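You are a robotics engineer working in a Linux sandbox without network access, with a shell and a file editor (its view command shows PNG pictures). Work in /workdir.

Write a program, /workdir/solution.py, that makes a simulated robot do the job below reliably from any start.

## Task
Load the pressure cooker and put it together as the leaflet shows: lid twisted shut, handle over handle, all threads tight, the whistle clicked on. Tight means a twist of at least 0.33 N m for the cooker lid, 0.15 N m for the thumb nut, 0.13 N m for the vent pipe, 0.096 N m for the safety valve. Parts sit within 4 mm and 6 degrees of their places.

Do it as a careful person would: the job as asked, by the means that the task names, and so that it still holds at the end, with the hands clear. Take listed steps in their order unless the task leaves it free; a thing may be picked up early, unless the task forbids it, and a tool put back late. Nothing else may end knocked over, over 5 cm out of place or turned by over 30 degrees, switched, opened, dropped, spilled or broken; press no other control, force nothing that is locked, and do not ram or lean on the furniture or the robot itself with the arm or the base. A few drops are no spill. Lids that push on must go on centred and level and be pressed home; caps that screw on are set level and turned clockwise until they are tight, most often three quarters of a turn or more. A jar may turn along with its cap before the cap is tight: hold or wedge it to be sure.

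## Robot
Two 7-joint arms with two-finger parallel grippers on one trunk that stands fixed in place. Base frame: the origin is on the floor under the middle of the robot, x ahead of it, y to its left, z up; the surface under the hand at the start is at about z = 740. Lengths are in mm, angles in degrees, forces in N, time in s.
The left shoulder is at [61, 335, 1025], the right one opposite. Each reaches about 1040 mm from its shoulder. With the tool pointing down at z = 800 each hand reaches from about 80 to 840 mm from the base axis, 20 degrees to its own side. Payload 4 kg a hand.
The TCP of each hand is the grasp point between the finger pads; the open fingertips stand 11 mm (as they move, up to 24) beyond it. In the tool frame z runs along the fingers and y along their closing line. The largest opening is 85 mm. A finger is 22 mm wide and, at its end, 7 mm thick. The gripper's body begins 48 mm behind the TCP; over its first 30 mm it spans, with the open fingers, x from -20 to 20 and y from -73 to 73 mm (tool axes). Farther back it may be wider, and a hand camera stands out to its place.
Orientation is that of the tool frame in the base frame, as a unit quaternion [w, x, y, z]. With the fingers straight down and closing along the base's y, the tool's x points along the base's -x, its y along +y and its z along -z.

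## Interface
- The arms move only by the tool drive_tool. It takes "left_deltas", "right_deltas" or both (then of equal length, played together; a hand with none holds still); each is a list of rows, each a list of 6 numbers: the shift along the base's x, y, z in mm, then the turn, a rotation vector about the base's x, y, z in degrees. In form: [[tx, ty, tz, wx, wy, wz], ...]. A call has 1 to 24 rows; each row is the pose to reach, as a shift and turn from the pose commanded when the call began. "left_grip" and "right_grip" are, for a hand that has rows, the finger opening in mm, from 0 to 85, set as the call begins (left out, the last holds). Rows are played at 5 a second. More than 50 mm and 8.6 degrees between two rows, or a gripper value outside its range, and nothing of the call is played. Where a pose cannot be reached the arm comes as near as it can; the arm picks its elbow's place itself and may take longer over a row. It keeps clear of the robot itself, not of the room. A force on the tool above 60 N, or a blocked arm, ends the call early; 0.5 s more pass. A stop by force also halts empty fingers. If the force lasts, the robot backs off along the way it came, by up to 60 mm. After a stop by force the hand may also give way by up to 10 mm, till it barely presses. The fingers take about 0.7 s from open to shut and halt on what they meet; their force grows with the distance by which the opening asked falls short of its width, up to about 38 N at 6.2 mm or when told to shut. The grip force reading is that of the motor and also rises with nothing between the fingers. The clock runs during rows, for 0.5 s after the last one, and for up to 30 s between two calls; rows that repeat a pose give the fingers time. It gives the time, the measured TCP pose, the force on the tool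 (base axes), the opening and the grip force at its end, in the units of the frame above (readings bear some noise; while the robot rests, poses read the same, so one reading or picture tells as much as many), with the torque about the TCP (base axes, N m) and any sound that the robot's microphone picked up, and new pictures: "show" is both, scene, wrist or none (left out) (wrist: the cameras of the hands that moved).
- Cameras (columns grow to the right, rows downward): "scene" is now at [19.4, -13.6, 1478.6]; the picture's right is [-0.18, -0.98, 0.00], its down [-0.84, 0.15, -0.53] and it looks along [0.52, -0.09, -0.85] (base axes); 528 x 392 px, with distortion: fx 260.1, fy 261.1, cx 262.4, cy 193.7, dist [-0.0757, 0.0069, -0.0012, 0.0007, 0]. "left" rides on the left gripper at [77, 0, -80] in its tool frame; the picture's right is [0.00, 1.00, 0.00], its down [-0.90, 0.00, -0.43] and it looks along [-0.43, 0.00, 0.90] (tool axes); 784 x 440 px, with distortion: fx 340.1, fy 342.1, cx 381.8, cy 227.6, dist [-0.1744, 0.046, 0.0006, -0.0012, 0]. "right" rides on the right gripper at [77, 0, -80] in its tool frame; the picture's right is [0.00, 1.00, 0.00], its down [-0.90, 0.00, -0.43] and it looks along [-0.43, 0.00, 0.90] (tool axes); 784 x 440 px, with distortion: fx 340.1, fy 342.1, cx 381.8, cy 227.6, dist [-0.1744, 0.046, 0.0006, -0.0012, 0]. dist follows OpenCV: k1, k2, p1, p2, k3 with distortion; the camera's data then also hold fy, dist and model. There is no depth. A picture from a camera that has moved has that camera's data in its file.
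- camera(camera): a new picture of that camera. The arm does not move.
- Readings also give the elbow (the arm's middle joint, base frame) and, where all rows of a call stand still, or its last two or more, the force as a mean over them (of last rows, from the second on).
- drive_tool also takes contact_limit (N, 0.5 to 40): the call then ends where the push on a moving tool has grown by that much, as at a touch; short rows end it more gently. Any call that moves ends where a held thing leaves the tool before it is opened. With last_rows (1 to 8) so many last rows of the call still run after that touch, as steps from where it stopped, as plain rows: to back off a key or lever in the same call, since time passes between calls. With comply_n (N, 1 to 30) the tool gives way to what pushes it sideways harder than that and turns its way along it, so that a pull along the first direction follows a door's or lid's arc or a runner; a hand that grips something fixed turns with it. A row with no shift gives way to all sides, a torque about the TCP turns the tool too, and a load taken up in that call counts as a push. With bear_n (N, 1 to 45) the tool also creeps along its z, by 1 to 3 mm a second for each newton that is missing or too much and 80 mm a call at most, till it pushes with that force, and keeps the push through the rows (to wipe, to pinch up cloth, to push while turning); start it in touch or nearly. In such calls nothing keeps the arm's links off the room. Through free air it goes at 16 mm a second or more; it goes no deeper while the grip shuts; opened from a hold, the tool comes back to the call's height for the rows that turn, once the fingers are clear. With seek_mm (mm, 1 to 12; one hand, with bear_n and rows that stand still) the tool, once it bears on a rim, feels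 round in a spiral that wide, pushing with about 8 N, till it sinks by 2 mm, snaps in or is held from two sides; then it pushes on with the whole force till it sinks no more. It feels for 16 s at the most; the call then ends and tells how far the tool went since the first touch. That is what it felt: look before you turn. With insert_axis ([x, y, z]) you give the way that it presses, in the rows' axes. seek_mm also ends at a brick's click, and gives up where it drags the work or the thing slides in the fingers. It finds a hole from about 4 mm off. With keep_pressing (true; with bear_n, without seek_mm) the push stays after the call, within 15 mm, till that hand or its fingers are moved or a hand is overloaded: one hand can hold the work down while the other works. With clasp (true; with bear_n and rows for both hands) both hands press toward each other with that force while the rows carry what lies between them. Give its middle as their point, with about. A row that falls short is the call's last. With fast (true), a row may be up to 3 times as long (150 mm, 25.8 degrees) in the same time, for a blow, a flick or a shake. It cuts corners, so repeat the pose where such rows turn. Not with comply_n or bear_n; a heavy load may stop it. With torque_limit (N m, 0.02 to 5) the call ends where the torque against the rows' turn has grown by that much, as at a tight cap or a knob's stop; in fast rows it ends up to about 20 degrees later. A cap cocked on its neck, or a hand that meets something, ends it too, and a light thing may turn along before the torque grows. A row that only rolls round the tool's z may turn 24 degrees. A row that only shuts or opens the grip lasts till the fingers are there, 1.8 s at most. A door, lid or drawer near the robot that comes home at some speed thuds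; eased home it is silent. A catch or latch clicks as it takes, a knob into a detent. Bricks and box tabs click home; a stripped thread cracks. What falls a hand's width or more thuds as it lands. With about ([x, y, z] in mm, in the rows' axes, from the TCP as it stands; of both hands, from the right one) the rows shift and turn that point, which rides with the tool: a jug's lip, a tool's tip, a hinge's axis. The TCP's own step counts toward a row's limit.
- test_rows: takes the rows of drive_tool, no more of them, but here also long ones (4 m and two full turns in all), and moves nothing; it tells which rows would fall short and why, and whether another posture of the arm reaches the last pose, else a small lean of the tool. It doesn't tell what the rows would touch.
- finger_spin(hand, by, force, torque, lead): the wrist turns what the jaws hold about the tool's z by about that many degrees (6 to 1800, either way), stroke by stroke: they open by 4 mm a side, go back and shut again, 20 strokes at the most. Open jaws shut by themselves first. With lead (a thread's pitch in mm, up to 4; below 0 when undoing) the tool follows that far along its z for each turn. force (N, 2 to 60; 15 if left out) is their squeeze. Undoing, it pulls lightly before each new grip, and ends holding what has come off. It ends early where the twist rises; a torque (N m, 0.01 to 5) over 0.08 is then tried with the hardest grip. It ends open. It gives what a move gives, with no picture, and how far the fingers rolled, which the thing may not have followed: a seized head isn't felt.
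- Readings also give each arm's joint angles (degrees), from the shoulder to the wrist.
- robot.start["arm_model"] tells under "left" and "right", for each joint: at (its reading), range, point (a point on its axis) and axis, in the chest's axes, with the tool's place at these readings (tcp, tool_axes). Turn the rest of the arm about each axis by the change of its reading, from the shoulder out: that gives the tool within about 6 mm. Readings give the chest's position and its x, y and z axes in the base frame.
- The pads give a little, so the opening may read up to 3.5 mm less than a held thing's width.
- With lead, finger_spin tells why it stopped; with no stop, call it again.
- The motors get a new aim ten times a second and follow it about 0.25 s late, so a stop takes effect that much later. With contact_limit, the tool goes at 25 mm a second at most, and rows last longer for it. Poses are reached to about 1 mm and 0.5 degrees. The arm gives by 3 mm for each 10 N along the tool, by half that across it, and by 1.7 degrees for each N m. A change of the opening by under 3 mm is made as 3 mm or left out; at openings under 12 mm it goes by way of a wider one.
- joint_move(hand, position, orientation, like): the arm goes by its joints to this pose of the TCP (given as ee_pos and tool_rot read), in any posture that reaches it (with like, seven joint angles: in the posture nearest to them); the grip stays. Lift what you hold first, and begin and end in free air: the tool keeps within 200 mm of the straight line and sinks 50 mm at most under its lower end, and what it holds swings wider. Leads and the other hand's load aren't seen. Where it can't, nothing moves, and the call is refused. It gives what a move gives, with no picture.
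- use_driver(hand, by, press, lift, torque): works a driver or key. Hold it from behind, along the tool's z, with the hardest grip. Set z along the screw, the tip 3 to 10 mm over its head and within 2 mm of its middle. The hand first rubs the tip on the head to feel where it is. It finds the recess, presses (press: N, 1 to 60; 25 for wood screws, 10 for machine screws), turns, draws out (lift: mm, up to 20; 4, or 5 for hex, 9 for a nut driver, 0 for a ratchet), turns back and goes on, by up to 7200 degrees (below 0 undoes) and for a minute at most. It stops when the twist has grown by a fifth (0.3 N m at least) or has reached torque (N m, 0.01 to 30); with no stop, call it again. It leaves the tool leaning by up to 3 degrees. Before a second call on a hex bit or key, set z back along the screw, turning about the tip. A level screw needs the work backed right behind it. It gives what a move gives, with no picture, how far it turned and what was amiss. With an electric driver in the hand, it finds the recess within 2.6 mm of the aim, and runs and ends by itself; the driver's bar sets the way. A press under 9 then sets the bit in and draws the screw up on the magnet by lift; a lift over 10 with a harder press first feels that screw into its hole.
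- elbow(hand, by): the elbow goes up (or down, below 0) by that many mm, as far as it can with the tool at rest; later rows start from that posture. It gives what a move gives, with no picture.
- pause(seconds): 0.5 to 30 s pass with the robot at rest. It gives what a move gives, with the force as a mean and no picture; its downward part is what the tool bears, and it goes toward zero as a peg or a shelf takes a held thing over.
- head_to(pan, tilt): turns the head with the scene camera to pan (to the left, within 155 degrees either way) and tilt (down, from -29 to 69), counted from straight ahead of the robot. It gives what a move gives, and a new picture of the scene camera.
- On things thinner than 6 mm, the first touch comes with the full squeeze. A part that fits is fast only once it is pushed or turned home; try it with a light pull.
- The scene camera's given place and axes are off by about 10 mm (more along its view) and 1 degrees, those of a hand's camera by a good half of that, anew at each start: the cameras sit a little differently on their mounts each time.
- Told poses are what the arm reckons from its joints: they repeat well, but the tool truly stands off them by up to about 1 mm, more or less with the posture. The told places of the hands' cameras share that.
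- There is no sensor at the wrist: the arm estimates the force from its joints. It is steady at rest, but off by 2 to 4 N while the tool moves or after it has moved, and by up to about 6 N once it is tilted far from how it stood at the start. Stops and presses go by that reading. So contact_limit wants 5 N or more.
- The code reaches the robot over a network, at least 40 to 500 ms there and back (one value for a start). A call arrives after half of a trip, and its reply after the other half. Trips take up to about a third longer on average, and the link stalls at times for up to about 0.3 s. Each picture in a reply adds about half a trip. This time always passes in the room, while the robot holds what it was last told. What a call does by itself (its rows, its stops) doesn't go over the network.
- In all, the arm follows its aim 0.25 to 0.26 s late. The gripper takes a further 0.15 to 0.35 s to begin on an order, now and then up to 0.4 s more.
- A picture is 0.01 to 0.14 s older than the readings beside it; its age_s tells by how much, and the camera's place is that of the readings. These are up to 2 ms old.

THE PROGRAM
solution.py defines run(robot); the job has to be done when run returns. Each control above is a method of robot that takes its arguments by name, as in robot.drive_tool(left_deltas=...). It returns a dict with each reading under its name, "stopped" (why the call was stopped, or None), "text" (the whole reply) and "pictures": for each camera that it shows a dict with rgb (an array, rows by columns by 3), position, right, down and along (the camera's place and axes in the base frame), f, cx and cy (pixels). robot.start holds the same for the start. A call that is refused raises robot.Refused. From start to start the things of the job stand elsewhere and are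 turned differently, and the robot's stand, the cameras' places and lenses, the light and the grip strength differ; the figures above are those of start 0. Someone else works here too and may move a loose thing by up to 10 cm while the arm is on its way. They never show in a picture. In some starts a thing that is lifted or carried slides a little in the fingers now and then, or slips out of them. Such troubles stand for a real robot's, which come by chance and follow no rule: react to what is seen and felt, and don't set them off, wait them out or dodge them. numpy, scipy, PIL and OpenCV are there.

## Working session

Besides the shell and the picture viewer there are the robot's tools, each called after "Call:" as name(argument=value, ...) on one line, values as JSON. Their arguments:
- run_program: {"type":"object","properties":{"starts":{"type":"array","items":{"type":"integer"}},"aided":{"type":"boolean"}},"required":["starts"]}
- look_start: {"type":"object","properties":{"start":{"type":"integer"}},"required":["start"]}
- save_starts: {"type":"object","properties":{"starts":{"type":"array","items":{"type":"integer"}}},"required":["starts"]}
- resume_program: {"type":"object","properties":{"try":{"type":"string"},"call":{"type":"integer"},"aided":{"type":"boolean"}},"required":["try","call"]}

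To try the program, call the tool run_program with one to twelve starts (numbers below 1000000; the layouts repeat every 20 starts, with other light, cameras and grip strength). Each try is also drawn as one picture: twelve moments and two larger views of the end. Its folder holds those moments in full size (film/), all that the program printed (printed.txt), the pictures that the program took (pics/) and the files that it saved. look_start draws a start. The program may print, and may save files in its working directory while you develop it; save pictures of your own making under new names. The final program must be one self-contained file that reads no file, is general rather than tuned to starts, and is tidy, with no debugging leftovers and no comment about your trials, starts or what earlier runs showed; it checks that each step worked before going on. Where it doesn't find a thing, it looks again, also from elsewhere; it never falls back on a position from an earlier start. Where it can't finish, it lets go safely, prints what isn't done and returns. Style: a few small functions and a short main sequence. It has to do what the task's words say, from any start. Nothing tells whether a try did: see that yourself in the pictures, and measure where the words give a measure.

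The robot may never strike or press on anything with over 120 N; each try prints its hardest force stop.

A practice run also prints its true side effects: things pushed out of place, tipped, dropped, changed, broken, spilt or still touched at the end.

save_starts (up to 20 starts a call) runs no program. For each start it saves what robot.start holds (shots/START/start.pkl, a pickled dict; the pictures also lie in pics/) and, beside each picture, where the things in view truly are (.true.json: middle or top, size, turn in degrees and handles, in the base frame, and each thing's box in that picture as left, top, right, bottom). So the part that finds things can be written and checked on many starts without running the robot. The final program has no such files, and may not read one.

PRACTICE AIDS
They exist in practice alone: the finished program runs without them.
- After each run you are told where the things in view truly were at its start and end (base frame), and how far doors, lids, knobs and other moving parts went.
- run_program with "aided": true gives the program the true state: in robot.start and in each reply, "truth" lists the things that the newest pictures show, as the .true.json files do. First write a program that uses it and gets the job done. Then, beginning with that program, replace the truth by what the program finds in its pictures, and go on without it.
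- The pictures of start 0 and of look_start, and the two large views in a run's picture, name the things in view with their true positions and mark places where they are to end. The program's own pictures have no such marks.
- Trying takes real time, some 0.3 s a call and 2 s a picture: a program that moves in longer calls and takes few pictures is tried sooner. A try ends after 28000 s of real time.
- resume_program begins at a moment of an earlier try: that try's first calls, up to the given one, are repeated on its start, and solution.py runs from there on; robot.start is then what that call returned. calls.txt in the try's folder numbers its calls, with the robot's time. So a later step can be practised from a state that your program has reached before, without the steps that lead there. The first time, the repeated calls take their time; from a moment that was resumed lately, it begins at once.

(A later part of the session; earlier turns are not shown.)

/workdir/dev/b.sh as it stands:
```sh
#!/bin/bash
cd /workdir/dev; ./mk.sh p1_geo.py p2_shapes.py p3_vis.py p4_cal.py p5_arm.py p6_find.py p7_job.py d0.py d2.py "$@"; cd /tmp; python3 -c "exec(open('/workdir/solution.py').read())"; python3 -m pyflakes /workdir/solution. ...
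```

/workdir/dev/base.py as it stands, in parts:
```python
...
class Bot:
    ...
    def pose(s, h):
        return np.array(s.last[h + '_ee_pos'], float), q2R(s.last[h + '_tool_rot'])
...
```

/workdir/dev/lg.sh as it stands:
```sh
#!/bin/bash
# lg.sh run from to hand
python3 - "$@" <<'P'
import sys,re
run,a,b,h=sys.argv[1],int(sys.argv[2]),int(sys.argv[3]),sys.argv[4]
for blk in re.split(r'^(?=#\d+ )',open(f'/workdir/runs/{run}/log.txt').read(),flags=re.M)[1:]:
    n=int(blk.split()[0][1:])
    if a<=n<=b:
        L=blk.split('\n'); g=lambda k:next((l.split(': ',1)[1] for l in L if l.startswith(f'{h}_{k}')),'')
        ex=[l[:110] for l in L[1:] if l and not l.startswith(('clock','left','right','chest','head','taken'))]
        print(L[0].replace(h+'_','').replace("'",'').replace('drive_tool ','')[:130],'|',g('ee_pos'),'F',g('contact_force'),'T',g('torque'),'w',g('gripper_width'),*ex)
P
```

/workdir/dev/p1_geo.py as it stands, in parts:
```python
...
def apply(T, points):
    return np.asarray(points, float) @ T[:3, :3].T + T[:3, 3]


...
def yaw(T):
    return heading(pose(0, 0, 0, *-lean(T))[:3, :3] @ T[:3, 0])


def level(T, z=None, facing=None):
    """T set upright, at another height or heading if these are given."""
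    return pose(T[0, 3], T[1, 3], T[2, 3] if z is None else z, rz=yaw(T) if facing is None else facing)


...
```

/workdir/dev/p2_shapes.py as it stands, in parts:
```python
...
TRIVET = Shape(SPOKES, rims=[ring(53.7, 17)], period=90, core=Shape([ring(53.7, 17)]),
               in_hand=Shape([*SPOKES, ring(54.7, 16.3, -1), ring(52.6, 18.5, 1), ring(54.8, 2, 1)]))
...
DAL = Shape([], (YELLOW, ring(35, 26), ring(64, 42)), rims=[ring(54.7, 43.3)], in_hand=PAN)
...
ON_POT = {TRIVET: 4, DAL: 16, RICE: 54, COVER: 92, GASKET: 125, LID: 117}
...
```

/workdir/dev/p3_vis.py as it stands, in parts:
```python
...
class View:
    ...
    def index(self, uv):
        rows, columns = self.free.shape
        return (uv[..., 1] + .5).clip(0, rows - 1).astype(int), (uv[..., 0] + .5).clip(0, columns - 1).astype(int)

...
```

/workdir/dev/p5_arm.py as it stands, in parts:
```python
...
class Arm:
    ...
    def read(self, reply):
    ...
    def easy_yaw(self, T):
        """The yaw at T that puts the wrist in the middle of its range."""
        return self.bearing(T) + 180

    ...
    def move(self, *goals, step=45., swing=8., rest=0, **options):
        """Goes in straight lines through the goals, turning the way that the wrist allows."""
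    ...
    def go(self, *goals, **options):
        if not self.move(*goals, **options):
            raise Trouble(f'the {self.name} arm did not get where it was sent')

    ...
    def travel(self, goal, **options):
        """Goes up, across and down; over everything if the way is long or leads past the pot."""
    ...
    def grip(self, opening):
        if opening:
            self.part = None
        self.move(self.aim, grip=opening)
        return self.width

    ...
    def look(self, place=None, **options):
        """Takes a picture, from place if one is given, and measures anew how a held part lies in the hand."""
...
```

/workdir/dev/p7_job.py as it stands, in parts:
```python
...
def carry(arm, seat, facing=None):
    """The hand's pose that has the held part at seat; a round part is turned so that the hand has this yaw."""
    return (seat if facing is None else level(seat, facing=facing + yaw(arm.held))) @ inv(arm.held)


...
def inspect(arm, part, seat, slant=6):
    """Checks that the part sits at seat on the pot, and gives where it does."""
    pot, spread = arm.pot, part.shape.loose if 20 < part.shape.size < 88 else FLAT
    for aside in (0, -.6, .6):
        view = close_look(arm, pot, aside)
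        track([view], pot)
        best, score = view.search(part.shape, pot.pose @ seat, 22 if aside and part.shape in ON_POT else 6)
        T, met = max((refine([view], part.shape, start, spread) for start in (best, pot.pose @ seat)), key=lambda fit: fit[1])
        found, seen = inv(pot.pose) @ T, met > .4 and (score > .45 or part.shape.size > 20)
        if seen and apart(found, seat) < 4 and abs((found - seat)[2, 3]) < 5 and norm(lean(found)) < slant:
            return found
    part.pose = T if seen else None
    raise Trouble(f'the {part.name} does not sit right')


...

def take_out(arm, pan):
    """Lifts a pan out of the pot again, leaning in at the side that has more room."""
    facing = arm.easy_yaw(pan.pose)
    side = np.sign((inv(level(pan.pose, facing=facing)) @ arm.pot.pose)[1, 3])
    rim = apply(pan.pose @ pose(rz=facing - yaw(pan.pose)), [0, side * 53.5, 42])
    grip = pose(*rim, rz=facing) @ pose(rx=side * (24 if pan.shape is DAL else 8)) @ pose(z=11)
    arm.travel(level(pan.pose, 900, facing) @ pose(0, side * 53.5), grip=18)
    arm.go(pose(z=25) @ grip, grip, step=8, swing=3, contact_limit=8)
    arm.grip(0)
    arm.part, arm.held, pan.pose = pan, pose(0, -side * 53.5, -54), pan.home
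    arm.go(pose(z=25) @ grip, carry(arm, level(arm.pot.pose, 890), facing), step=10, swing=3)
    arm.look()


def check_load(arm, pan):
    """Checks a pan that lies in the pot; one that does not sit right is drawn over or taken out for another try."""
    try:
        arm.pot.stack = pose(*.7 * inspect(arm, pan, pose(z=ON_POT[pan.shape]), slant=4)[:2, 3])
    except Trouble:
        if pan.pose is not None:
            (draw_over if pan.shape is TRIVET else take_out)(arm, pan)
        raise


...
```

```bash
cd /workdir/dev; sed -n '/== dal/,$p' ../runs/064_start352/dev.txt | cut -c1-170 | head -40; cat p3_vis.py | sed -n 1,200p
```

```text
== dal pan #89 t174
  measure [91, 93] [699.4 -229.4 744.0] y0.0 t0.0 err [ 0.4 -0.4  0. ] met 1.00 0.98
  picked #98 w 4.3 held [0.0 53.5 -55.0] y165.0 t0.0 yaw -165 j7 -6
inject 5.4098564375310705 352.8302969568779
  #101 held [1.2 53.0 -55.4] y164.3 t0.1 | [548.7 -19.4 908.3] y20.3 t0.5 err [-0.3 -0.4 -0.7] tt1
  track [101] [560.3 28.1 740.0] y17.8 t0.0 err [-0.8 -0.3 -0. ] -0.2 met 1.00
  #103 held [0.8 52.8 -55.6] y164.5 t0.3 | [565.7 28.9 879.1] y20.4 t0.2 err [-0.3 -0.1  0.1] tt1
  track [101, 103] [560.4 28.2 740.0] y17.5 t0.0 err [-0.7 -0.2 -0. ] -0.5 met 1.00 0.97
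  lower #110 False [567.0 28.6 768.3] y20.5 t14.0 [-1.7  3.1 -0.6]
  track [118] [560.3 28.0 740.0] y17.7 t0.0 err [-0.8 -0.5 -0. ] -0.3 met 0.99
  inspect [-0.7 1.3 -0.7] y-0.0 t0.5 | [559.2 29.1 755.3] y17.7 t0.5 err [-0.8  0.1 -0.7]
== rice pan #118 t218
  measure [120, 122] [547.9 -363.2 744.0] y-0.0 t0.0 err [-0.1 -0.2 -0. ] met 1.00 0.86
  picked #127 w 4.3 held [-0.0 53.5 -53.9] y180.0 t0.0 yaw 180 j7 -9
inject 8.595839331163898 267.72512694463086
  #130 held [0.6 53.0 -54.6] y180.0 t1.2 | [546.2 -27.9 909.1] y35.7 t1.4 err [-0.8  0.1  0.1] tt1
  track [130] [560.7 28.3 740.0] y17.7 t0.0 err [-0.5 -0.2 -0. ] -0.3 met 1.00
  #132 held [0.2 52.8 -54.4] y-179.8 t1.1 | [562.0 20.0 879.9] y36.2 t0.1 err [ 0.  -0.  -0.1] tt1
  track [130, 132] [560.6 28.3 740.0] y17.5 t0.0 err [-0.5 -0.2 -0. ] -0.5 met 1.00 0.93
  lower #139 True [561.9 21.2 798.0] y36.3 t1.6 [-0.7  2.5 -0.8]
  track [144] [560.3 28.1 740.0] y17.7 t0.0 err [-0.8 -0.3 -0. ] -0.3 met 0.99
  track [146] [560.4 28.5 740.0] y17.8 t0.0 err [-0.7 -0.  -0. ] -0.2 met 1.00
  track [148] [560.5 27.9 740.0] y17.7 t0.0 err [-0.7 -0.6 -0. ] -0.3 met 0.99
  !inspect #148: the rice pan does not sit right
  take_out #148 [ 1.5 -6.8 55.9] [561.9 21.1 795.9] y17.7 t5.2 err [ 0.9 -1.9 -1.1] tt8
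  locate 156 [560.5 28.2 740.0] y17.8 t0.0 err [-0.6 -0.3 -0. ] -0.2 met 0.98
  track [158] [560.6 28.0 740.0] y17.7 t0.0 err [-0.6 -0.4 -0. ] -0.3 met 0.98
  track [160] [560.5 28.3 740.0] y17.7 t0.0 err [-0.6 -0.1 -0. ] -0.3 met 0.99
  track [162] [560.5 28.2 740.0] y17.7 t0.0 err [-0.6 -0.2 -0. ] -0.3 met 1.00
  !inspect #162: the rice pan does not sit right
  take_out #162 [ 1.5 -6.7 56.1] [562.0 21.6 796.0] y17.7 t5.1 err [ 1.  -1.4 -1. ] tt8
  locate 170 [560.2 28.5 740.0] y17.7 t0.0 err [-1.  0. -0.] -0.3 met 0.98
  track [172] [560.3 28.1 740.0] y17.7 t0.0 err [-0.9 -0.4 -0. ] -0.3 met 0.98
  track [174] [560.7 28.1 740.0] y17.7 t0.0 err [-0.4 -0.3 -0. ] -0.3 met 1.00
  track [176] [560.4 27.7 740.0] y17.7 t0.0 err [-0.7 -0.7 -0. ] -0.3 met 1.00
  !inspect #176: the rice pan does not sit right
  take_out #176 [ 1.4 -6.8 56.1] [561.8 20.9 796.1] y17.7 t5.3 err [ 0.8 -2.1 -0.9] tt8
  locate 184 [560.5 28.3 740.0] y17.7 t0.0 err [-0.6 -0.1 -0. ] -0.3 met 0.99
  track [186] [560.3 28.2 740.0] y17.7 t0.0 err [-0.8 -0.3 -0. ] -0.3 met 0.99
  track [188] [560.3 28.3 739.9] y17.7 t0.0 err [-0.8 -0.1 -0.1] -0.3 met 1.00

# ---------------------------------------------------------------- seeing

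FLAT = 5, 5, .02, .02, .02, 5


class View:
    """A picture from a hand's camera; mount corrects the told place of the camera, and tint its colours."""

    def __init__(self, picture, mount, tint=1.):
        self.lens, self.told = picture, np.eye(4)
        self.told[:3, :3] = Rotation.from_matrix(np.c_[picture['right'], picture['down'], picture['along']]).as_matrix()
        self.told[:3, 3] = picture['position']
        self.pose = self.told @ mount
        rgb = cv2.GaussianBlur((picture['rgb'] / tint).astype(np.float32), (0, 0), .7) + 4
        self.image = np.sqrt(rgb / 255)
        self.free = np.zeros(rgb.shape[:2], np.uint8)
        self.free[6:-6, 6:-6] = 1
        (r, g, b), top, low = cv2.split(rgb), rgb.max(2), rgb.min(2)
        self.colours = np.array([np.clip((r - np.maximum(g, b)) / top, .2, .5) / .25,
                                 np.clip((np.minimum(r, g) - b) / top, .05, .4) / .25,
                                 -np.log(top) / .5, np.log(low) / .4, -np.clip((top - low) / top, .05, .3) / .1])
        gx, gy = (cv2.Sobel(self.image, -1, *d, scale=1 / 8) for d in ((1, 0), (0, 1)))
        self.grain = np.dstack([(gx * gx - gy * gy).sum(2), (2 * gx * gy).sum(2)])
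        self.grain /= (gx * gx + gy * gy).sum(2)[..., None] + .012 ** 2
        self.blur, self.blurred = 0, self.grain

    def local(self, points):
        return (points - self.pose[:3, 3]) @ self.pose[:3, :3]

    def pixels(self, local):
        depth = np.maximum(local[..., 2], 20)
        x, y = local[..., 0] / depth, local[..., 1] / depth
        k1, k2, p1, p2, k3 = map(float, self.lens['dist'])
        r = np.minimum(x * x + y * y, 3)
        g = 1 + r * (k1 + r * (k2 + r * k3))
        return np.stack([self.lens['f'] * (x * g + 2 * p1 * x * y + p2 * (r + 2 * x * x)) + self.lens['cx'],
                         self.lens['fy'] * (y * g + p1 * (r + 2 * y * y) + 2 * p2 * x * y) + self.lens['cy']], -1)

    def project(self, points):
        return self.pixels(self.local(points))

    def scale(self, T):
        return self.lens['f'] / norm(self.local(T[:3, 3]))

    def index(self, uv):
        rows, columns = self.free.shape
        return (uv[..., 1] + .5).clip(0, rows - 1).astype(int), (uv[..., 0] + .5).clip(0, columns - 1).astype(int)

    def hide(self, points, margin=3):
        """Marks what lies behind these points' hull as hidden."""
        hull = cv2.convexHull(self.project(points).round().astype(np.int32))
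        cv2.fillConvexPoly(self.free, hull, 0)
        cv2.polylines(self.free, [hull], True, 0, 2 * margin)

    def hide_shape(self, shape, T, margin=3):
        for hull in shape.hulls:
            self.hide(apply(T, hull), margin)

    def hide_fingers(self, hand, width):
        half = width / 2
        tip = 15 * (half / 42.5) ** 2.3 - 23
        for s in (-1, 1):
            self.hide(apply(hand, [(x, s * y, z) for x in (-11, 11) for y in (half, half + 8) for z in (tip, tip + 40)]))
            self.hide(apply(hand, [(x, s * y, z) for x in (-19, 19)
                                   for y, z in ((half, tip + 38), (half + 27, tip + 38), (10, 55), (75, 55))]))

    def match(self, shape, T, shifts, blur=1.):
        """How well the shape fits at T, shifted by each of the shifts: 0 to 1."""
        shifts = (shifts @ self.pose[:3, :3]).astype(np.float32)[:, None]

        def sample(rows, most):
            rows = moved(T, rows[::1 + len(rows) // most])
            local = self.local(rows[:, :3]).astype(np.float32) + shifts
            at = self.index(self.pixels(local))
            shows = self.free[at] * (-(local * (rows[:, 6:] @ self.pose[:3, :3])).sum(2) >= 0)
            return rows, local, at, shows / np.maximum(shows.sum(1, keepdims=True), .3 * len(rows))

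        if self.blur != blur:
            self.blur, self.blurred = blur, cv2.GaussianBlur(self.grain, (0, 0), blur) * np.hypot(1, blur / 1.4)
        rows, local, at, weight = sample(shape.edges, 90)
        t = rows[:, 3:6] @ self.pose[:3, :3]
        u, v = (t[:, i] - t[:, 2] * local[..., i] / local[..., 2] for i in (0, 1))
        grain = self.blurred[at]
        score = (weight * (grain[..., 0] * (v * v - u * u) - grain[..., 1] * 2 * u * v) / (u * u + v * v + 1e-6)).sum(1)
        score = .2 + .8 * score.clip(0, 1)
        for colour, inside, outside in shape.patches:
            (*_, a, wa), (*_, b, wb) = sample(inside, 24), sample(outside, 24)
            seen = wa.sum(1) * wb.sum(1)
            contrast = (self.colours[colour][a] * wa).sum(1) * wb.sum(1) - (self.colours[colour][b] * wb).sum(1) * wa.sum(1)
            score = score * (.3 + .7 * seen * np.tanh(1.5 * contrast.clip(0)))
        return score

    def search(self, shape, T, radius):
        """The best place of the shape within radius of T, in T's plane, and its score."""
        scale = self.scale(T)
        step = max(np.clip(shape.size / 25, 1.2, 2.5), 1.6 / scale)
        blur = max(1., .6 * step * scale)
        grid = np.mgrid[-radius:radius + .1:step, -radius:radius + .1:step].reshape(2, -1).T
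        shifts = grid[norm(grid, axis=1) <= radius] @ T[:3, :2].T
        scores = np.concatenate([self.match(shape.core, T, part, blur) for part in np.array_split(shifts, 1 + len(shifts) // 5000)])
        turns = wrap(np.arange(0, shape.period or 1, np.degrees(1.5 * step / shape.size)), shape.period or 360)
        shifts = shifts[np.argsort(-scores)[:min(len(shifts) // 6 + 1, 1000)]]
        scores = np.array([self.match(shape, T @ pose(rz=a), shifts, blur) for a in turns])
        i, j = np.unravel_index(scores.argmax(), scores.shape)
        return pose(*shifts[j]) @ T @ pose(rz=turns[i]), scores[i, j]

    def trace(self, shape, T, reach):
        """For the edge points that show: the points, the pixels of the picture's edges near them, normals, weights."""
        edges, rows = shape.edges, moved(T, shape.edges)
        uv = self.project(rows[:, :3])
        keep = (self.free[self.index(uv)] > 0) & (((self.pose[:3, 3] - rows[:, :3]) * rows[:, 6:]).sum(1) >= 0)
        if not keep.any():
            return edges[keep, :3], uv[keep], uv[keep], np.zeros(0)
        rows, uv = rows[keep], uv[keep]
        along = self.project(rows[:, :3] + .1 * rows[:, 3:6]) - uv
        along /= norm(along, axis=1, keepdims=True)
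        normal = along[:, ::-1] * [1, -1]
        d = np.arange(-reach - 4, reach + 4.01, .5)
        line = uv[:, None] + d[:, None] * normal[:, None]
        profile = sum(cv2.remap(self.image, (line + k * along[:, None]).astype(np.float32), None, cv2.INTER_CUBIC)
                      for k in (-1.5, 0, 1.5)) / 3
        slope = norm(profile[:, 2:] - profile[:, :-2], axis=2)
        sigma = 1.6 * np.hypot(1, self.scale(T))
        ridge = -3 * sigma * gaussian_filter1d(profile[:, 1:-1].min(2), sigma, order=2)
        slope = np.where(shape.is_rim[keep, None], ridge, slope)
        before, here, after, d = slope[:, 6:-8], slope[:, 7:-7], slope[:, 8:-6], d[8:-8]
        peaks = here * (here >= before) * (here >= after) * np.exp(-.7 * (d / reach) ** 2)
        best = np.arange(len(uv)), peaks.argmax(1)
        fine = (before - after)[best] / np.minimum((before - 2 * here + after)[best], -1e-6)
        offset = d[best[1]] + .25 * fine.clip(-1, 1)
        return edges[keep, :3], uv + offset[:, None] * normal, normal, (peaks[best] / .03 - .25).clip(0, 1)

    def misses(self, T, points, uv, normal, weight):
        return ((self.project(apply(T, points)) - uv) * normal).sum(1)

    def met(self, shape, T):
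        """The share of the shape's edge points that lie on edges of the picture."""
        trace = self.trace(shape, T, 3)
        good = (trace[3] > .2) & (abs(self.misses(T, *trace)) < 1 + .25 * self.scale(T))
        return good.sum() / max(len(good), .25 * len(shape.edges))


def best_turn(views, shape, T, angles):
    """The angle about T's z at which the shape fits the views best."""
    return max(angles, key=lambda a: sum(view.match(shape, T @ pose(rz=a), np.zeros((1, 3)), 1.5)[0] for view in views))


def solve(errors, weight, x, spread, scale):
    """One robust least squares step: makes errors(x) small while x stays within about spread of zero."""
    e, step = errors(x), 0 * x
    J = np.array([errors(x + .01 * unit) - errors(x - .01 * unit) for unit in np.eye(len(x))]).T / .02
    for _ in range(8):
        w = weight / (1 + ((e + J @ step) / scale) ** 2)
        step = -np.linalg.solve(J.T @ (w[:, None] * J) + np.diag(spread ** -2.), J.T @ (w * e) + x / spread ** 2)
    return x + step


def refine(views, shape, T, spread=FLAT, pivot=None, reaches=(6, 3, 2), seen=None):
    """Fits the shape's edges to the views, from T on; gives the pose and the worst view's share of edges met.

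    spread tells how far it may shift along and turn about the axes of pivot (T itself, if none);
    seen holds the pose that each view suggests by itself.
    """
    pivot = T if pivot is None else pivot
    offset, x = inv(pivot) @ T, np.zeros(6)
    for reach in reaches:
        traces = [view.trace(shape, T, reach) for view, T in zip(views, seen or [pivot @ pose(*x) @ offset] * len(views))]
        seen = None
        weight = np.concatenate([trace[3] for trace in traces])

        def errors(x):
            T = pivot @ pose(*x) @ offset
            return np.concatenate([view.misses(T, *trace) for view, trace in zip(views, traces)])

        x = solve(errors, weight, x, np.array(spread, float), reach / 4)
    T = pivot @ pose(*x) @ offset
    return T, min(view.met(shape, T) for view in views)



def refit(view, shape, hand, held):
    """Measures anew how a part lies in the hand; it may have slid and turned between the pads."""
    pads, T = hand @ pose(z=-18), hand @ held
    if shape.size > 20:
        spread = 2, .3, 1.5, shape.sway[0] / 3, 3, 2
        slides = np.mgrid[-4:5, 0:1, -9:2].reshape(3, -1).T @ hand[:3, :3].T
        turned = [pads @ pose(rx=a, ry=b) @ inv(pads) @ T for a in np.arange(-3, 3.1, .5) * shape.sway[0] for b in range(-9, 10, 3)]
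        scores = np.array([view.match(shape, start, slides, 2.5) for start in turned])
        i, j = np.unravel_index(scores.argmax(), scores.shape)
        far = pose(*slides[j]) @ turned[i]
    else:
        spread, far = (2, .2, .05, .05, .1, 2), view.search(shape, T, 10)[0]
    fits = [refine([view], shape, start, spread, pads, reaches)
            for start, reaches in ((T, (5, 3, 2)), (T, (16, 8, 4, 2)), (far, (8, 4, 2)))]
    T, met = max(fits, key=lambda fit: fit[1] + .08 * (fit is fits[0]))
    return inv(hand) @ T if met > .4 else held
```

```bash
cd /workdir/dev; ./lg.sh 064_start354 106 110 right | cut -c1-300; ./lg.sh 064_start354 119 123 right | cut -c1-300; echo; ./lg.sh 064_start354 92 104 right | cut -c1-260; echo; ./lg.sh 064_start351 148 158 right | cut -c1-260
```

```text
#106 camera {camera: right} |  F  T  w 
#107 {deltas: ([104.7, -45.0, -123.7, 0.0, 0.0, -45.7], 9), grip: 18.0} | [591.3, 59.3, 899.9] F [1.0, -1.2, 0.3] T [0.27, 0.11, -0.03] w 18.2
#108 {contact_limit: 8, deltas: ([-0.4, 3.3, -90.4, -18.0, -15.8, 0.0], 13)} | [591.9, 61.3, 884.9] F [0.9, -1.2, 1.5] T [0.23, 0.09, 0.18] w 18.2 stopped in row 4 (right hand): the force on the tool changed by as much as was asked; the commanded pose now l
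#109 {deltas: ([0.0, 0.0, 40.0, 0.0, 0.0, 0.0], 2)} | [591.3, 59.9, 924.8] F [1.4, -1.1, 0.0] T [0.29, 0.21, 0.13] w 18.2
#110 {deltas: ([0.0, 0.0, 65.1, 6.0, 5.2, 0.0], 3)} | [591.8, 60.2, 990.3] F [-0.1, -1.7, -0.3] T [0.35, -0.08, -0.11] w 18.2
#119 camera {camera: right} |  F  T  w 
#120 {deltas: ([55.1, -45.0, -123.7, 0.0, 0.0, -37.8], 8), grip: 18.0} | [591.0, 59.4, 899.9] F [-0.4, -2.8, -0.3] T [0.51, -0.1, 0.03] w 18.2
#121 {contact_limit: 8, deltas: ([-1.1, 3.0, -89.4, -18.0, -15.9, -0.0], 13)} | [590.5, 60.7, 885.0] F [0.4, -0.2, 3.1] T [0.14, 0.09, 0.08] w 17.9 stopped in row 4 (right hand): the force on the tool changed by as much as was asked; the commanded pose now l
#122 {deltas: ([0.0, 0.0, 40.0, 0.0, 0.0, -0.0], 2)} | [590.6, 60.7, 925.4] F [-0.2, -2.8, -1.2] T [0.43, -0.07, -0.02] w 18.2
#123 {deltas: ([0.0, 0.0, 65.0, 5.6, 5.2, -0.0], 3)} | [590.8, 59.8, 990.6] F [-0.6, -1.0, 0.8] T [0.18, -0.12, -0.03] w 18.2

#92 {deltas: ([0.8, 0.1, 0.1, -0.0, -0.0, -0.0], 1)} | [528.0, 132.1, 842.1] F [0.1, -1.1, 0.3] T [0.15, 0.21, 0.14] w 3.8
#93 {deltas: ([2.4, -2.7, -5.0, -0.0, -0.0, 0.0], 6)} | [531.0, 129.2, 837.5] F [-0.1, -1.1, 0.0] T [0.11, -0.17, 0.12] w 3.8
#94 {contact_limit: 5, deltas: ([0.0, 0.0, -6.0, -0.0, -0.0, -0.0], 3)} | [529.6, 130.5, 833.0] F [-1.2, 0.0, 4.2] T [0.16, -0.08, 0.0] w 3.8
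#95 {deltas: ([0.0, 0.0, 0.0, -0.0, -0.0, 0.0], 1), grip: 13.0} | [529.6, 130.1, 833.2] F [-2.0, -2.5, -0.2] T [0.34, -0.27, -0.11] w 12.8
#96 {contact_limit: 8, deltas: ([-0.8, 0.2, -2.9, 3.8, 3.1, -0.0], 3)} | [529.6, 129.9, 829.1] F [-1.2, -1.6, -1.5] T [0.26, -0.2, 0.03] w 12.8
#97 {contact_limit: 8, deltas: ([-2.4, 2.7, -9.2, 3.1, 2.7, 0.0], 3)} | [527.0, 132.4, 819.7] F [0.3, -1.2, 1.2] T [0.15, -0.04, 0.04] w 12.8
#98 {contact_limit: 8, deltas: ([-1.9, 2.2, -9.3, 3.0, 2.6, -0.0], 3)} | [525.2, 134.6, 810.6] F [-1.9, -1.0, 1.1] T [-0.02, -0.28, -0.04] w 12.8
#99 {deltas: ([8.7, -9.9, 27.0, -0.0, -0.0, 0.0], 3)} | [534.0, 124.0, 837.8] F [-1.0, -0.2, -1.3] T [-0.01, 0.06, 0.09] w 12.8
#100 {deltas: ([20.1, -22.9, 123.3, -19.5, -17.1, 0.0], 5)} | [554.1, 101.2, 961.2] F [-1.7, -0.8, 1.3] T [0.12, -0.2, 0.01] w 12.8
#101 {deltas: ([-25.2, -6.9, 67.9, 1.3, -3.9, 47.4], 8), grip: 85.0} | [528.8, 94.5, 1028.9] F [0.8, -2.4, 1.3] T [0.32, 0.09, 0.06] w 85.1
#102 camera {camera: right} |  F  T  w 
#103 {deltas: ([40.8, -10.2, -1.1, 2.8, -2.9, -0.4], 2), grip: 85.0} | [570.2, 84.4, 1027.0] F [-0.7, -2.8, 0.0] T [0.22, -0.1, 0.08] w 85.1
#104 camera {camera: right} |  F  T  w 

#148 camera {camera: right} |  F  T  w 
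#149 {deltas: ([0.5, 45.4, -123.8, 0.0, 0.0, -55.2], 10), grip: 18.0} | [449.5, -28.9, 899.0] F [1.1, -0.3, 0.9] T [-0.05, 0.21, 0.0] w 17.6
#150 {contact_limit: 8, deltas: ([0.8, -1.3, -50.3, 6.8, 4.3, -0.0], 8)} | [450.3, -30.5, 848.2] F [0.3, -1.0, 2.0] T [0.01, 0.06, -0.09] w 17.6
#151 {deltas: ([0.0, 0.0, 0.0, -0.0, -0.0, 0.0], 1), grip: 0.0} | [450.5, -29.6, 850.6] F [0.8, 0.9, 4.2] T [-0.21, -0.14, 0.01] w 6.0
#152 {deltas: ([-5.1, 3.3, 94.3, -6.8, -4.3, -0.0], 10)} | [445.3, -27.2, 943.3] F [-0.3, 0.3, -1.9] T [0.0, 0.1, -0.12] w 4.4
#153 camera {camera: right} |  F  T  w 
#154 {deltas: ([0.0, 0.0, 40.0, 0.0, 0.0, 0.0], 2)} | [444.8, -26.6, 983.7] F [-0.5, 0.0, -2.8] T [0.16, 0.1, -0.05] w 4.4
#155 {deltas: ([13.7, -463.6, 6.0, 3.4, -0.1, 179.2], 24)} | [458.8, -491.0, 988.8] F [-0.3, 0.2, -1.5] T [-0.24, -0.12, -0.1] w 4.4
#156 {deltas: ([2.4, -80.6, -164.0, -1.3, 0.4, -31.4], 11)} | [461.2, -571.4, 825.2] F [0.1, 0.8, -1.9] T [-0.25, 0.03, -0.07] w 4.4
#157 {contact_limit: 5, deltas: ([0.0, 0.0, -42.0, -0.0, -0.0, 0.0], 14)} | [461.6, -571.8, 796.7] F [-0.6, 0.2, -1.5] T [-0.09, -0.05, -0.07] w 4.4 stopped in row 12 (right hand): the force on the tool changed by as much as was asked; the commanded pose now 
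#158 {deltas: ([0.0, 0.0, 0.0, 0.0, -0.0, 0.0], 1), grip: 20.0} | [461.9, -570.6, 797.0] F [-0.2, -0.4, -0.3] T [-0.02, -0.08, -0.18] w 20.0
```

```bash
cd /workdir/dev; cat sub.py; cat > z14.py <<'E'
from sub import *
import re
s = open('p7_job.py').read()
a, b = s.index('def take_out('), s.index('def check_load(')
s = s[:a] + '''def take_out(arm, pan):
    """Lifts a pan out of the pot again, leaning in at the side that has more room."""
    def at_rim(angle, back=0):
        return pose(*rim, rz=facing) @ pose(rx=side * angle) @ pose(0, -side * 1.5, 13 + back)

    facing, tilt = arm.easy_yaw(pan.pose), 24 if pan.shape is DAL else 12
    side = np.sign((inv(level(pan.pose, facing=facing)) @ arm.pot.pose)[1, 3])
    rim = apply(pan.pose @ pose(rz=facing - yaw(pan.pose)), [0, side * 53.5, 42])
    arm.travel(level(arm.pot.pose, 930, facing), grip=14)
    arm.go(at_rim(tilt, 30), step=15, swing=4, contact_limit=8)
    arm.move(at_rim(tilt), step=5, contact_limit=8)
    arm.grip(0)
    arm.part, arm.held, pan.pose = pan, pose(0, -side * 53.5, -55), pan.home
    arm.go(pose(z=28) @ at_rim(.6 * tilt), carry(arm, level(arm.pot.pose, 890), facing), step=10, swing=3)
    arm.look()


''' + s[b:]
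s = s.replace("22 if aside and part.shape in ON_POT else 6", "22 if part.shape in ON_POT else 6")
s = s.replace("""        arm.pot.stack = pose(*.7 * inspect(arm, pan, pose(z=ON_POT[pan.shape]), slant=4)[:2, 3])
""", """        found = inspect(arm, pan, pose(z=ON_POT[pan.shape]), slant=4 if pan.shape is TRIVET else 2.8)
        arm.pot.stack = pose(*.7 * found[:2, 3])
""")
open('p7_job.py', 'w').write(s)
E
PYTHONPATH=. python3 z14.py; ./b.sh prac_off.py; grep -n "slant" p7_job.py
```

```text
def sub(f,a,b,n=1):
    s=open(f).read(); assert s.count(a)>=1,(f,a); open(f,'w').write(s.replace(a,b) if n==0 else s.replace(a,b,n))
def between(f,a,b,new):
    s=open(f).read(); i=s.index(a); j=s.index(b,i) if b else len(s); open(f,'w').write(s[:i]+new+s[j:])
26:def inspect(arm, part, seat, slant=6):
35:        if seen and apart(found, seat) < 4 and abs((found - seat)[2, 3]) < 5 and norm(lean(found)) < slant:
74:        found = inspect(arm, pan, pose(z=ON_POT[pan.shape]), slant=4 if pan.shape is TRIVET else 2.8)
240:    """Sets the handle on its studs; if it lies too aslant in the hand for that, it is first laid flat at the free place."""
```

Call:
run_program(starts=[340,351,352,354], aided=true)

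```text
start 340: the program ran to its end; ended at 525 s after 295 calls; force stops 0; side effects: none; picture: runs/065_start340/film.png
truly, at the start (base frame, mm): pressure cooker middle [465.0, -88.0, 805.0], turned -88.0 degrees; ring trivet middle [353.0, -303.0, 752.0], turned -91.0 degrees; dal pan middle [512.0, -334.0, 765.0], turned -91.0 degrees; rice pan middle [355.0, -461.0, 765.0], turned -91.0 degrees; pan cover middle [354.0, 150.0, 757.0], turned -86.0 degrees; gasket middle [512.0, -334.0, 755.0], turned -91.0 degrees; lid handle middle [618.0, 110.0, 757.0], turned 104.0 degrees; fibre washer middle [309.0, 351.0, 753.0], turned -86.0 degrees; fibre washer middle [312.0, 299.0, 753.0], turned -86.0 degrees; cooker lid middle [499.0, 274.0, 770.0], turned -176.0 degrees; thumb nut middle [362.0, 351.0, 750.0], turned -86.0 degrees; thumb nut middle [365.0, 299.0, 750.0], turned -86.0 degrees; vent pipe middle [559.0, -494.0, 760.0], turned -91.0 degrees; safety valve middle [331.0, 246.0, 752.0], turned -86.0 degrees; whistle weight middle [484.0, -492.0, 761.0], turned -91.0 degrees; cooker pans tray middle [447.0, -386.0, 746.0], turned -91.0 degrees
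truly, at the end (base frame, mm): pressure cooker middle [465.0, -88.0, 805.0], turned -88.0 degrees; dal pan middle [412.0, -90.0, 777.0], turned -55.0 degrees; rice pan middle [412.0, -90.0, 815.0], turned -176.0 degrees; pan cover middle [412.0, -91.0, 845.0], turned -107.0 degrees; gasket middle [512.0, -334.0, 755.0], turned -91.0 degrees; lid handle middle [618.0, 110.0, 757.0], turned 104.0 degrees; fibre washer middle [309.0, 351.0, 753.0], turned -86.0 degrees; fibre washer middle [312.0, 299.0, 753.0], turned -86.0 degrees; cooker lid middle [499.0, 274.0, 770.0], turned -176.0 degrees; thumb nut middle [362.0, 351.0, 750.0], turned -86.0 degrees; thumb nut middle [365.0, 299.0, 750.0], turned -86.0 degrees; vent pipe middle [559.0, -494.0, 760.0], turned -91.0 degrees; safety valve middle [331.0, 246.0, 752.0], turned -86.0 degrees; whistle weight middle [484.0, -492.0, 761.0], turned -91.0 degrees; cooker pans tray middle [447.0, -386.0, 746.0], turned -91.0 degrees; cooker lid tray middle [441.0, 238.0, 746.0], turned -86.0 degrees
the trivet slipped from the fingers
the trivet does not sit right
the rice pan does not sit right
the rice pan does not sit right
the rice pan does not sit right
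Stopped, as practice ends here. Not done: lid, washer, washer, thumb nut, thumb nut, safety valve, handle, gasket, whistle, vent pipe

start 351: the program ran to its end; ended at 366 s after 218 calls; force stops 0; side effects: none; picture: runs/065_start351/film.png
truly, at the start (base frame, mm): pressure cooker middle [588.0, -120.0, 805.0], turned -93.0 degrees; ring trivet middle [448.0, -358.0, 752.0], turned -87.0 degrees; dal pan middle [609.0, -378.0, 765.0], turned -87.0 degrees; rice pan middle [461.0, -516.0, 765.0], turned -87.0 degrees; pan cover middle [453.0, 165.0, 757.0], turned -88.0 degrees; gasket middle [609.0, -378.0, 755.0], turned -87.0 degrees; lid handle middle [671.0, 105.0, 758.0], turned -92.0 degrees; fibre washer middle [415.0, 367.0, 753.0], turned -88.0 degrees; fibre washer middle [417.0, 315.0, 753.0], turned -88.0 degrees; cooker lid middle [603.0, 284.0, 770.0], turned -178.0 degrees; thumb nut middle [468.0, 366.0, 750.0], turned -88.0 degrees; thumb nut middle [470.0, 314.0, 750.0], turned -88.0 degrees; vent pipe middle [667.0, -534.0, 760.0], turned -87.0 degrees; safety valve middle [466.0, 255.0, 752.0], turned 135.0 degrees; whistle weight middle [592.0, -537.0, 761.0], turned -87.0 degrees; cooker pans tray middle [548.0, -434.0, 746.0], turned -87.0 degrees
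truly, at the end (base frame, mm): pressure cooker middle [526.0, -73.0, 805.0], turned -93.0 degrees; dal pan middle [471.0, -72.0, 777.0], turned -56.0 degrees; rice pan middle [472.0, -72.0, 815.0], turned 155.0 degrees; pan cover middle [472.0, -72.0, 845.0], turned -103.0 degrees; gasket middle [609.0, -378.0, 755.0], turned -87.0 degrees; lid handle middle [671.0, 105.0, 758.0], turned -92.0 degrees; fibre washer middle [415.0, 367.0, 753.0], turned -88.0 degrees; fibre washer middle [417.0, 315.0, 753.0], turned -88.0 degrees; cooker lid middle [603.0, 284.0, 770.0], turned -178.0 degrees; thumb nut middle [468.0, 366.0, 750.0], turned -88.0 degrees; thumb nut middle [470.0, 314.0, 750.0], turned -88.0 degrees; vent pipe middle [667.0, -534.0, 760.0], turned -87.0 degrees; safety valve middle [466.0, 255.0, 752.0], turned 135.0 degrees; whistle weight middle [592.0, -537.0, 761.0], turned -87.0 degrees; cooker pans tray middle [548.0, -434.0, 746.0], turned -87.0 degrees; cooker lid tray middle [544.0, 250.0, 746.0], turned -88.0 degrees
the trivet slipped from the fingers
the trivet does not sit right
the rice pan does not sit right
Stopped, as practice ends here. Not done: lid, washer, washer, thumb nut, thumb nut, safety valve, handle, gasket, whistle, vent pipe

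start 352: the program ran to its end; ended at 384 s after 217 calls; force stops 0; side effects: none; picture: runs/065_start352/film.png
truly, at the start (base frame, mm): pressure cooker middle [663.0, 21.0, 805.0], turned -72.0 degrees; ring trivet middle [539.0, -206.0, 752.0], turned -89.0 degrees; dal pan middle [699.0, -229.0, 765.0], turned -89.0 degrees; rice pan middle [548.0, -363.0, 765.0], turned -89.0 degrees; pan cover middle [551.0, 266.0, 757.0], turned -92.0 degrees; gasket middle [699.0, -229.0, 755.0], turned -89.0 degrees; lid handle middle [726.0, 219.0, 758.0], turned -83.0 degrees; fibre washer middle [526.0, 469.0, 753.0], turned -92.0 degrees; fibre washer middle [524.0, 417.0, 753.0], turned -92.0 degrees; cooker lid middle [708.0, 375.0, 770.0], turned 178.0 degrees; thumb nut middle [579.0, 465.0, 750.0], turned -92.0 degrees; thumb nut middle [577.0, 413.0, 750.0], turned -92.0 degrees; vent pipe middle [753.0, -386.0, 760.0], turned -89.0 degrees; safety valve middle [587.0, 351.0, 752.0], turned 22.0 degrees; whistle weight middle [679.0, -388.0, 761.0], turned -89.0 degrees; cooker lid tray middle [647.0, 345.0, 746.0], turned -92.0 degrees
truly, at the end (base frame, mm): pressure cooker middle [611.0, 45.0, 805.0], turned -72.0 degrees; ring trivet middle [561.0, 30.0, 752.0], turned -11.0 degrees; dal pan middle [560.0, 31.0, 777.0], turned -70.0 degrees; rice pan middle [560.0, 31.0, 815.0], turned 127.0 degrees; pan cover middle [560.0, 30.0, 845.0], turned -108.0 degrees; gasket middle [699.0, -229.0, 755.0], turned -89.0 degrees; lid handle middle [726.0, 219.0, 758.0], turned -83.0 degrees; fibre washer middle [526.0, 469.0, 753.0], turned -92.0 degrees; fibre washer middle [524.0, 418.0, 753.0], turned -92.0 degrees; cooker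 lid middle [708.0, 375.0, 770.0], turned 178.0 degrees; thumb nut middle [579.0, 465.0, 750.0], turned -92.0 degrees; thumb nut middle [577.0, 413.0, 750.0], turned -92.0 degrees; vent pipe middle [754.0, -386.0, 760.0], turned -89.0 degrees; safety valve middle [587.0, 351.0, 752.0], turned 22.0 degrees; whistle weight middle [679.0, -388.0, 761.0], turned -89.0 degrees; cooker lid tray middle [647.0, 345.0, 746.0], turned -92.0 degrees
the trivet slipped from the fingers
the trivet does not sit right
the rice pan does not sit right
Stopped, as practice ends here. Not done: lid, washer, washer, thumb nut, thumb nut, safety valve, handle, gasket, whistle, vent pipe

start 354: the program ran to its end; ended at 340 s after 219 calls; force stops 0; side effects: none; picture: runs/065_start354/film.png
truly, at the start (base frame, mm): pressure cooker middle [667.0, 90.0, 805.0], turned -101.0 degrees; ring trivet middle [539.0, -120.0, 752.0], turned -91.0 degrees; dal pan middle [698.0, -149.0, 765.0], turned -91.0 degrees; rice pan middle [542.0, -278.0, 765.0], turned -91.0 degrees; pan cover middle [544.0, 322.0, 757.0], turned -91.0 degrees; gasket middle [698.0, -149.0, 755.0], turned -91.0 degrees; lid handle middle [696.0, 281.0, 758.0], turned -91.0 degrees; fibre washer middle [516.0, 525.0, 753.0], turned -91.0 degrees; fibre washer middle [515.0, 473.0, 753.0], turned -91.0 degrees; cooker lid middle [699.0, 433.0, 770.0], turned 179.0 degrees; thumb nut middle [569.0, 521.0, 750.0], turned -91.0 degrees; thumb nut middle [568.0, 469.0, 750.0], turned -91.0 degrees; vent pipe middle [747.0, -308.0, 760.0], turned -91.0 degrees; safety valve middle [526.0, 403.0, 752.0], turned 73.0 degrees; whistle weight middle [672.0, -307.0, 761.0], turned -91.0 degrees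; cooker lid tray middle [638.0, 402.0, 746.0], turned -91.0 degrees
truly, at the end (base frame, mm): pressure cooker middle [613.0, 95.0, 805.0], turned -101.0 degrees; ring trivet middle [561.0, 105.0, 752.0], turned -1.0 degrees; dal pan middle [562.0, 106.0, 777.0], turned -68.0 degrees; rice pan middle [562.0, 105.0, 815.0], turned 102.0 degrees; pan cover middle [561.0, 105.0, 845.0], turned -116.0 degrees; gasket middle [698.0, -149.0, 755.0], turned -91.0 degrees; lid handle middle [696.0, 281.0, 758.0], turned -91.0 degrees; fibre washer middle [516.0, 525.0, 753.0], turned -91.0 degrees; fibre washer middle [515.0, 473.0, 753.0], turned -91.0 degrees; cooker lid middle [699.0, 433.0, 770.0], turned 179.0 degrees; thumb nut middle [569.0, 521.0, 750.0], turned -91.0 degrees; thumb nut middle [568.0, 469.0, 750.0], turned -91.0 degrees; vent pipe middle [747.0, -308.0, 760.0], turned -91.0 degrees; safety valve middle [526.0, 403.0, 752.0], turned 73.0 degrees; whistle weight middle [672.0, -307.0, 761.0], turned -91.0 degrees; cooker lid tray middle [638.0, 402.0, 746.0], turned -91.0 degrees
the trivet slipped from the fingers
the rice pan does not sit right
the cover slipped from the fingers
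Stopped, as practice ends here. Not done: lid, washer, washer, thumb nut, thumb nut, safety valve, handle, gasket, whistle, vent pipe
```

```bash
cd /workdir/runs; for d in 065_*; do echo == $d; grep -E "^==|inject|inspect|take_out|draw_over|done|  !" $d/dev.txt | cut -c1-150; done
```

```text
== 065_start340
== trivet #38 t83
inject drop 8.223244813599958 27.243588654707196
  !inspect #63: the trivet does not sit right
  draw_over #63 [7.1 7.9 8.7] [418.2 -82.1 748.7] y-6.9 t3.6 err [0.2 0.9 0.7] 0.1 tt4
  done 0.0 [-0.0 53.5 -30.1] y-135.0 t0.0
  inspect [-0.5 -0.5 0.4] y-8.1 t0.5 | [410.3 -90.3 744.4] y-6.3 t0.5 err [-0.7  0.7  0.4] -0.3
== dal pan #75 t154
inject 5.623309544033543 58.75912382866593
  inspect [0.9 0.9 -0.5] y-0.0 t0.8 | [411.7 -88.9 755.5] y1.8 t0.8 err [-0.3  1.1 -0.5]
== rice pan #104 t198
inject 7.151962649254637 328.13133057951023
  !inspect #134: the rice pan does not sit right
  take_out #134 [ 7.2 -2.6 56.5] [418.1 -92.5 796.6] y1.8 t6.2 err [ 1.1  0.5 -0.4] tt8
  done 4.3 [-4.4 52.7 -56.7] y0.5 t5.4
  !inspect #180: the rice pan does not sit right
  take_out #180 [ 1.1  3.  54.3] [411.9 -86.9 794.4] y1.8 t4.5 err [-0.1  2.1 -2.6] tt4
  done 4.1 [1.1 -53.6 -53.8] y-0.1 t2.0
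  !inspect #225: the rice pan does not sit right
  take_out #225 [ 1.   2.3 54.9] [411.7 -87.5 794.9] y1.8 t3.5 err [-0.3  1.5 -2.1] tt3
  done 3.6 [0.8 -53.5 -53.6] y-0.1 t1.7
  inspect [-0.1 0.7 -1.0] y0.0 t1.4 | [410.5 -88.9 793.0] y1.6 t1.4 err [-1.5  1.1 -1. ]
== cover #268 t483
  inspect [0.6 -0.9 1.4] y0.0 t0.7 | [411.7 -90.7 833.4] y1.8 t0.7 err [-0.3  0.3  1.4]
== 065_start351
== trivet #52 t98
inject drop 7.8678533082701865 130.96128533985288
  !inspect #77: the trivet does not sit right
  draw_over #77 [-11.4  11.4   5.6] [460.1 -59.9 745.6] y-10.8 t2.3 err [-1.9 -1.9 -3.4] 0.2 tt4
  done 0.0 [-0.0 53.5 -30.1] y-135.0 t0.0
  inspect [0.5 -0.6 -0.2] y-7.8 t1.6 | [472.1 -71.6 743.8] y-10.9 t1.6 err [-0.9 -1.6 -0.2] 0.1
== dal pan #89 t168
inject 5.792535485944539 173.44036787825917
  inspect [-1.0 -1.6 -0.7] y0.0 t1.0 | [470.4 -72.7 755.3] y-3.1 t1.0 err [-0.6 -0.7 -0.7]
== rice pan #118 t208
inject 8.276970312137209 333.64381942723867
  !inspect #148: the rice pan does not sit right
  take_out #148 [ 4.8 -5.  55.9] [476.5 -76.1 795.9] y-3.1 t6.2 err [ 1.5 -2.1 -1.1] tt8
  done 4.4 [-1.6 53.0 -55.2] y0.2 t2.0
  inspect [-1.1 -1.7 -1.3] y0.0 t0.6 | [470.2 -72.7 792.8] y-3.2 t0.6 err [-0.8 -0.7 -1.2]
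== cover #191 t328
  inspect [0.3 -2.3 0.5] y0.0 t0.7 | [472.1 -72.4 832.6] y-3.4 t0.7 err [ 0.1 -0.4  0.6]
== 065_start352
== trivet #52 t104
inject drop 4.122174916645715 120.44466671771752
  !inspect #77: the trivet does not sit right
  draw_over #77 [-4.2  7.   7.4] [555.8 35.6 747.4] y-8.5 t2.1 err [-0.2 -0.4 -0.6] 0.5 tt4
  done 0.0 [-0.0 53.5 -30.1] y-135.0 t0.0
  inspect [0.4 -0.9 0.5] y-28.4 t1.8 | [560.7 27.7 744.5] y-10.6 t1.8 err [-0.3 -0.3  0.5] -0.6
== dal pan #89 t179
inject 5.4098564375310705 352.8302969568779
  inspect [0.5 1.8 -0.8] y-0.0 t0.4 | [559.7 30.5 755.2] y17.8 t0.4 err [-0.3 -0.5 -0.8]
== rice pan #118 t223
inject 8.595839331163898 267.72512694463086
  !inspect #148: the rice pan does not sit right
  take_out #148 [ 2.3 -5.5 56. ] [562.3 22.9 796.0] y17.8 t5.4 err [ 0.3 -2.1 -1. ] tt8
  done 4.3 [1.6 52.7 -56.6] y0.1 t2.9
  inspect [0.3 2.5 -1.4] y-0.0 t0.5 | [559.3 30.8 792.6] y17.7 t0.5 err [-0.7 -0.2 -1.4]
== cover #191 t344
  inspect [0.5 1.3 1.6] y0.0 t0.9 | [559.7 30.4 833.7] y17.8 t0.9 err [-0.3  0.4  1.7]
== 065_start354
== trivet #50 t92
inject drop 8.948769005650778 249.76298637583662
  inspect [-0.0 1.3 0.3] y-2.7 t1.3 | [561.3 102.6 744.3] y178.0 t1.3 err [ 0.3 -1.4  0.3] -1.0
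== dal pan #71 t128
inject 8.460662570644276 13.583662936419977
  inspect [2.9 1.6 1.9] y0.0 t1.4 | [557.9 102.8 757.9] y179.0 t1.4 err [-0.1 -1.2 -1.1] tt4
== rice pan #102 t169
inject 6.433015148349897 62.747373609128225
  !inspect #132: the rice pan does not sit right
  take_out #132 [-6.1 -7.5 58.6] [555.5 96.6 798.7] y179.2 t9.6 err [-1.5 -3.4 -0.3] tt10
  done 4.5 [6.4 53.7 -55.2] y-0.4 t8.2
  inspect [1.6 -0.3 -1.3] y-0.0 t0.8 | [562.1 103.7 792.8] y-10.9 t0.8 err [-0.9 -1.3 -1.2]
== cover #175 t276
  inspect [0.9 -0.6 2.7] y0.0 t1.1 | [560.6 104.5 834.7] y-10.8 t1.1 err [-0.4 -0.5  2.7]
```

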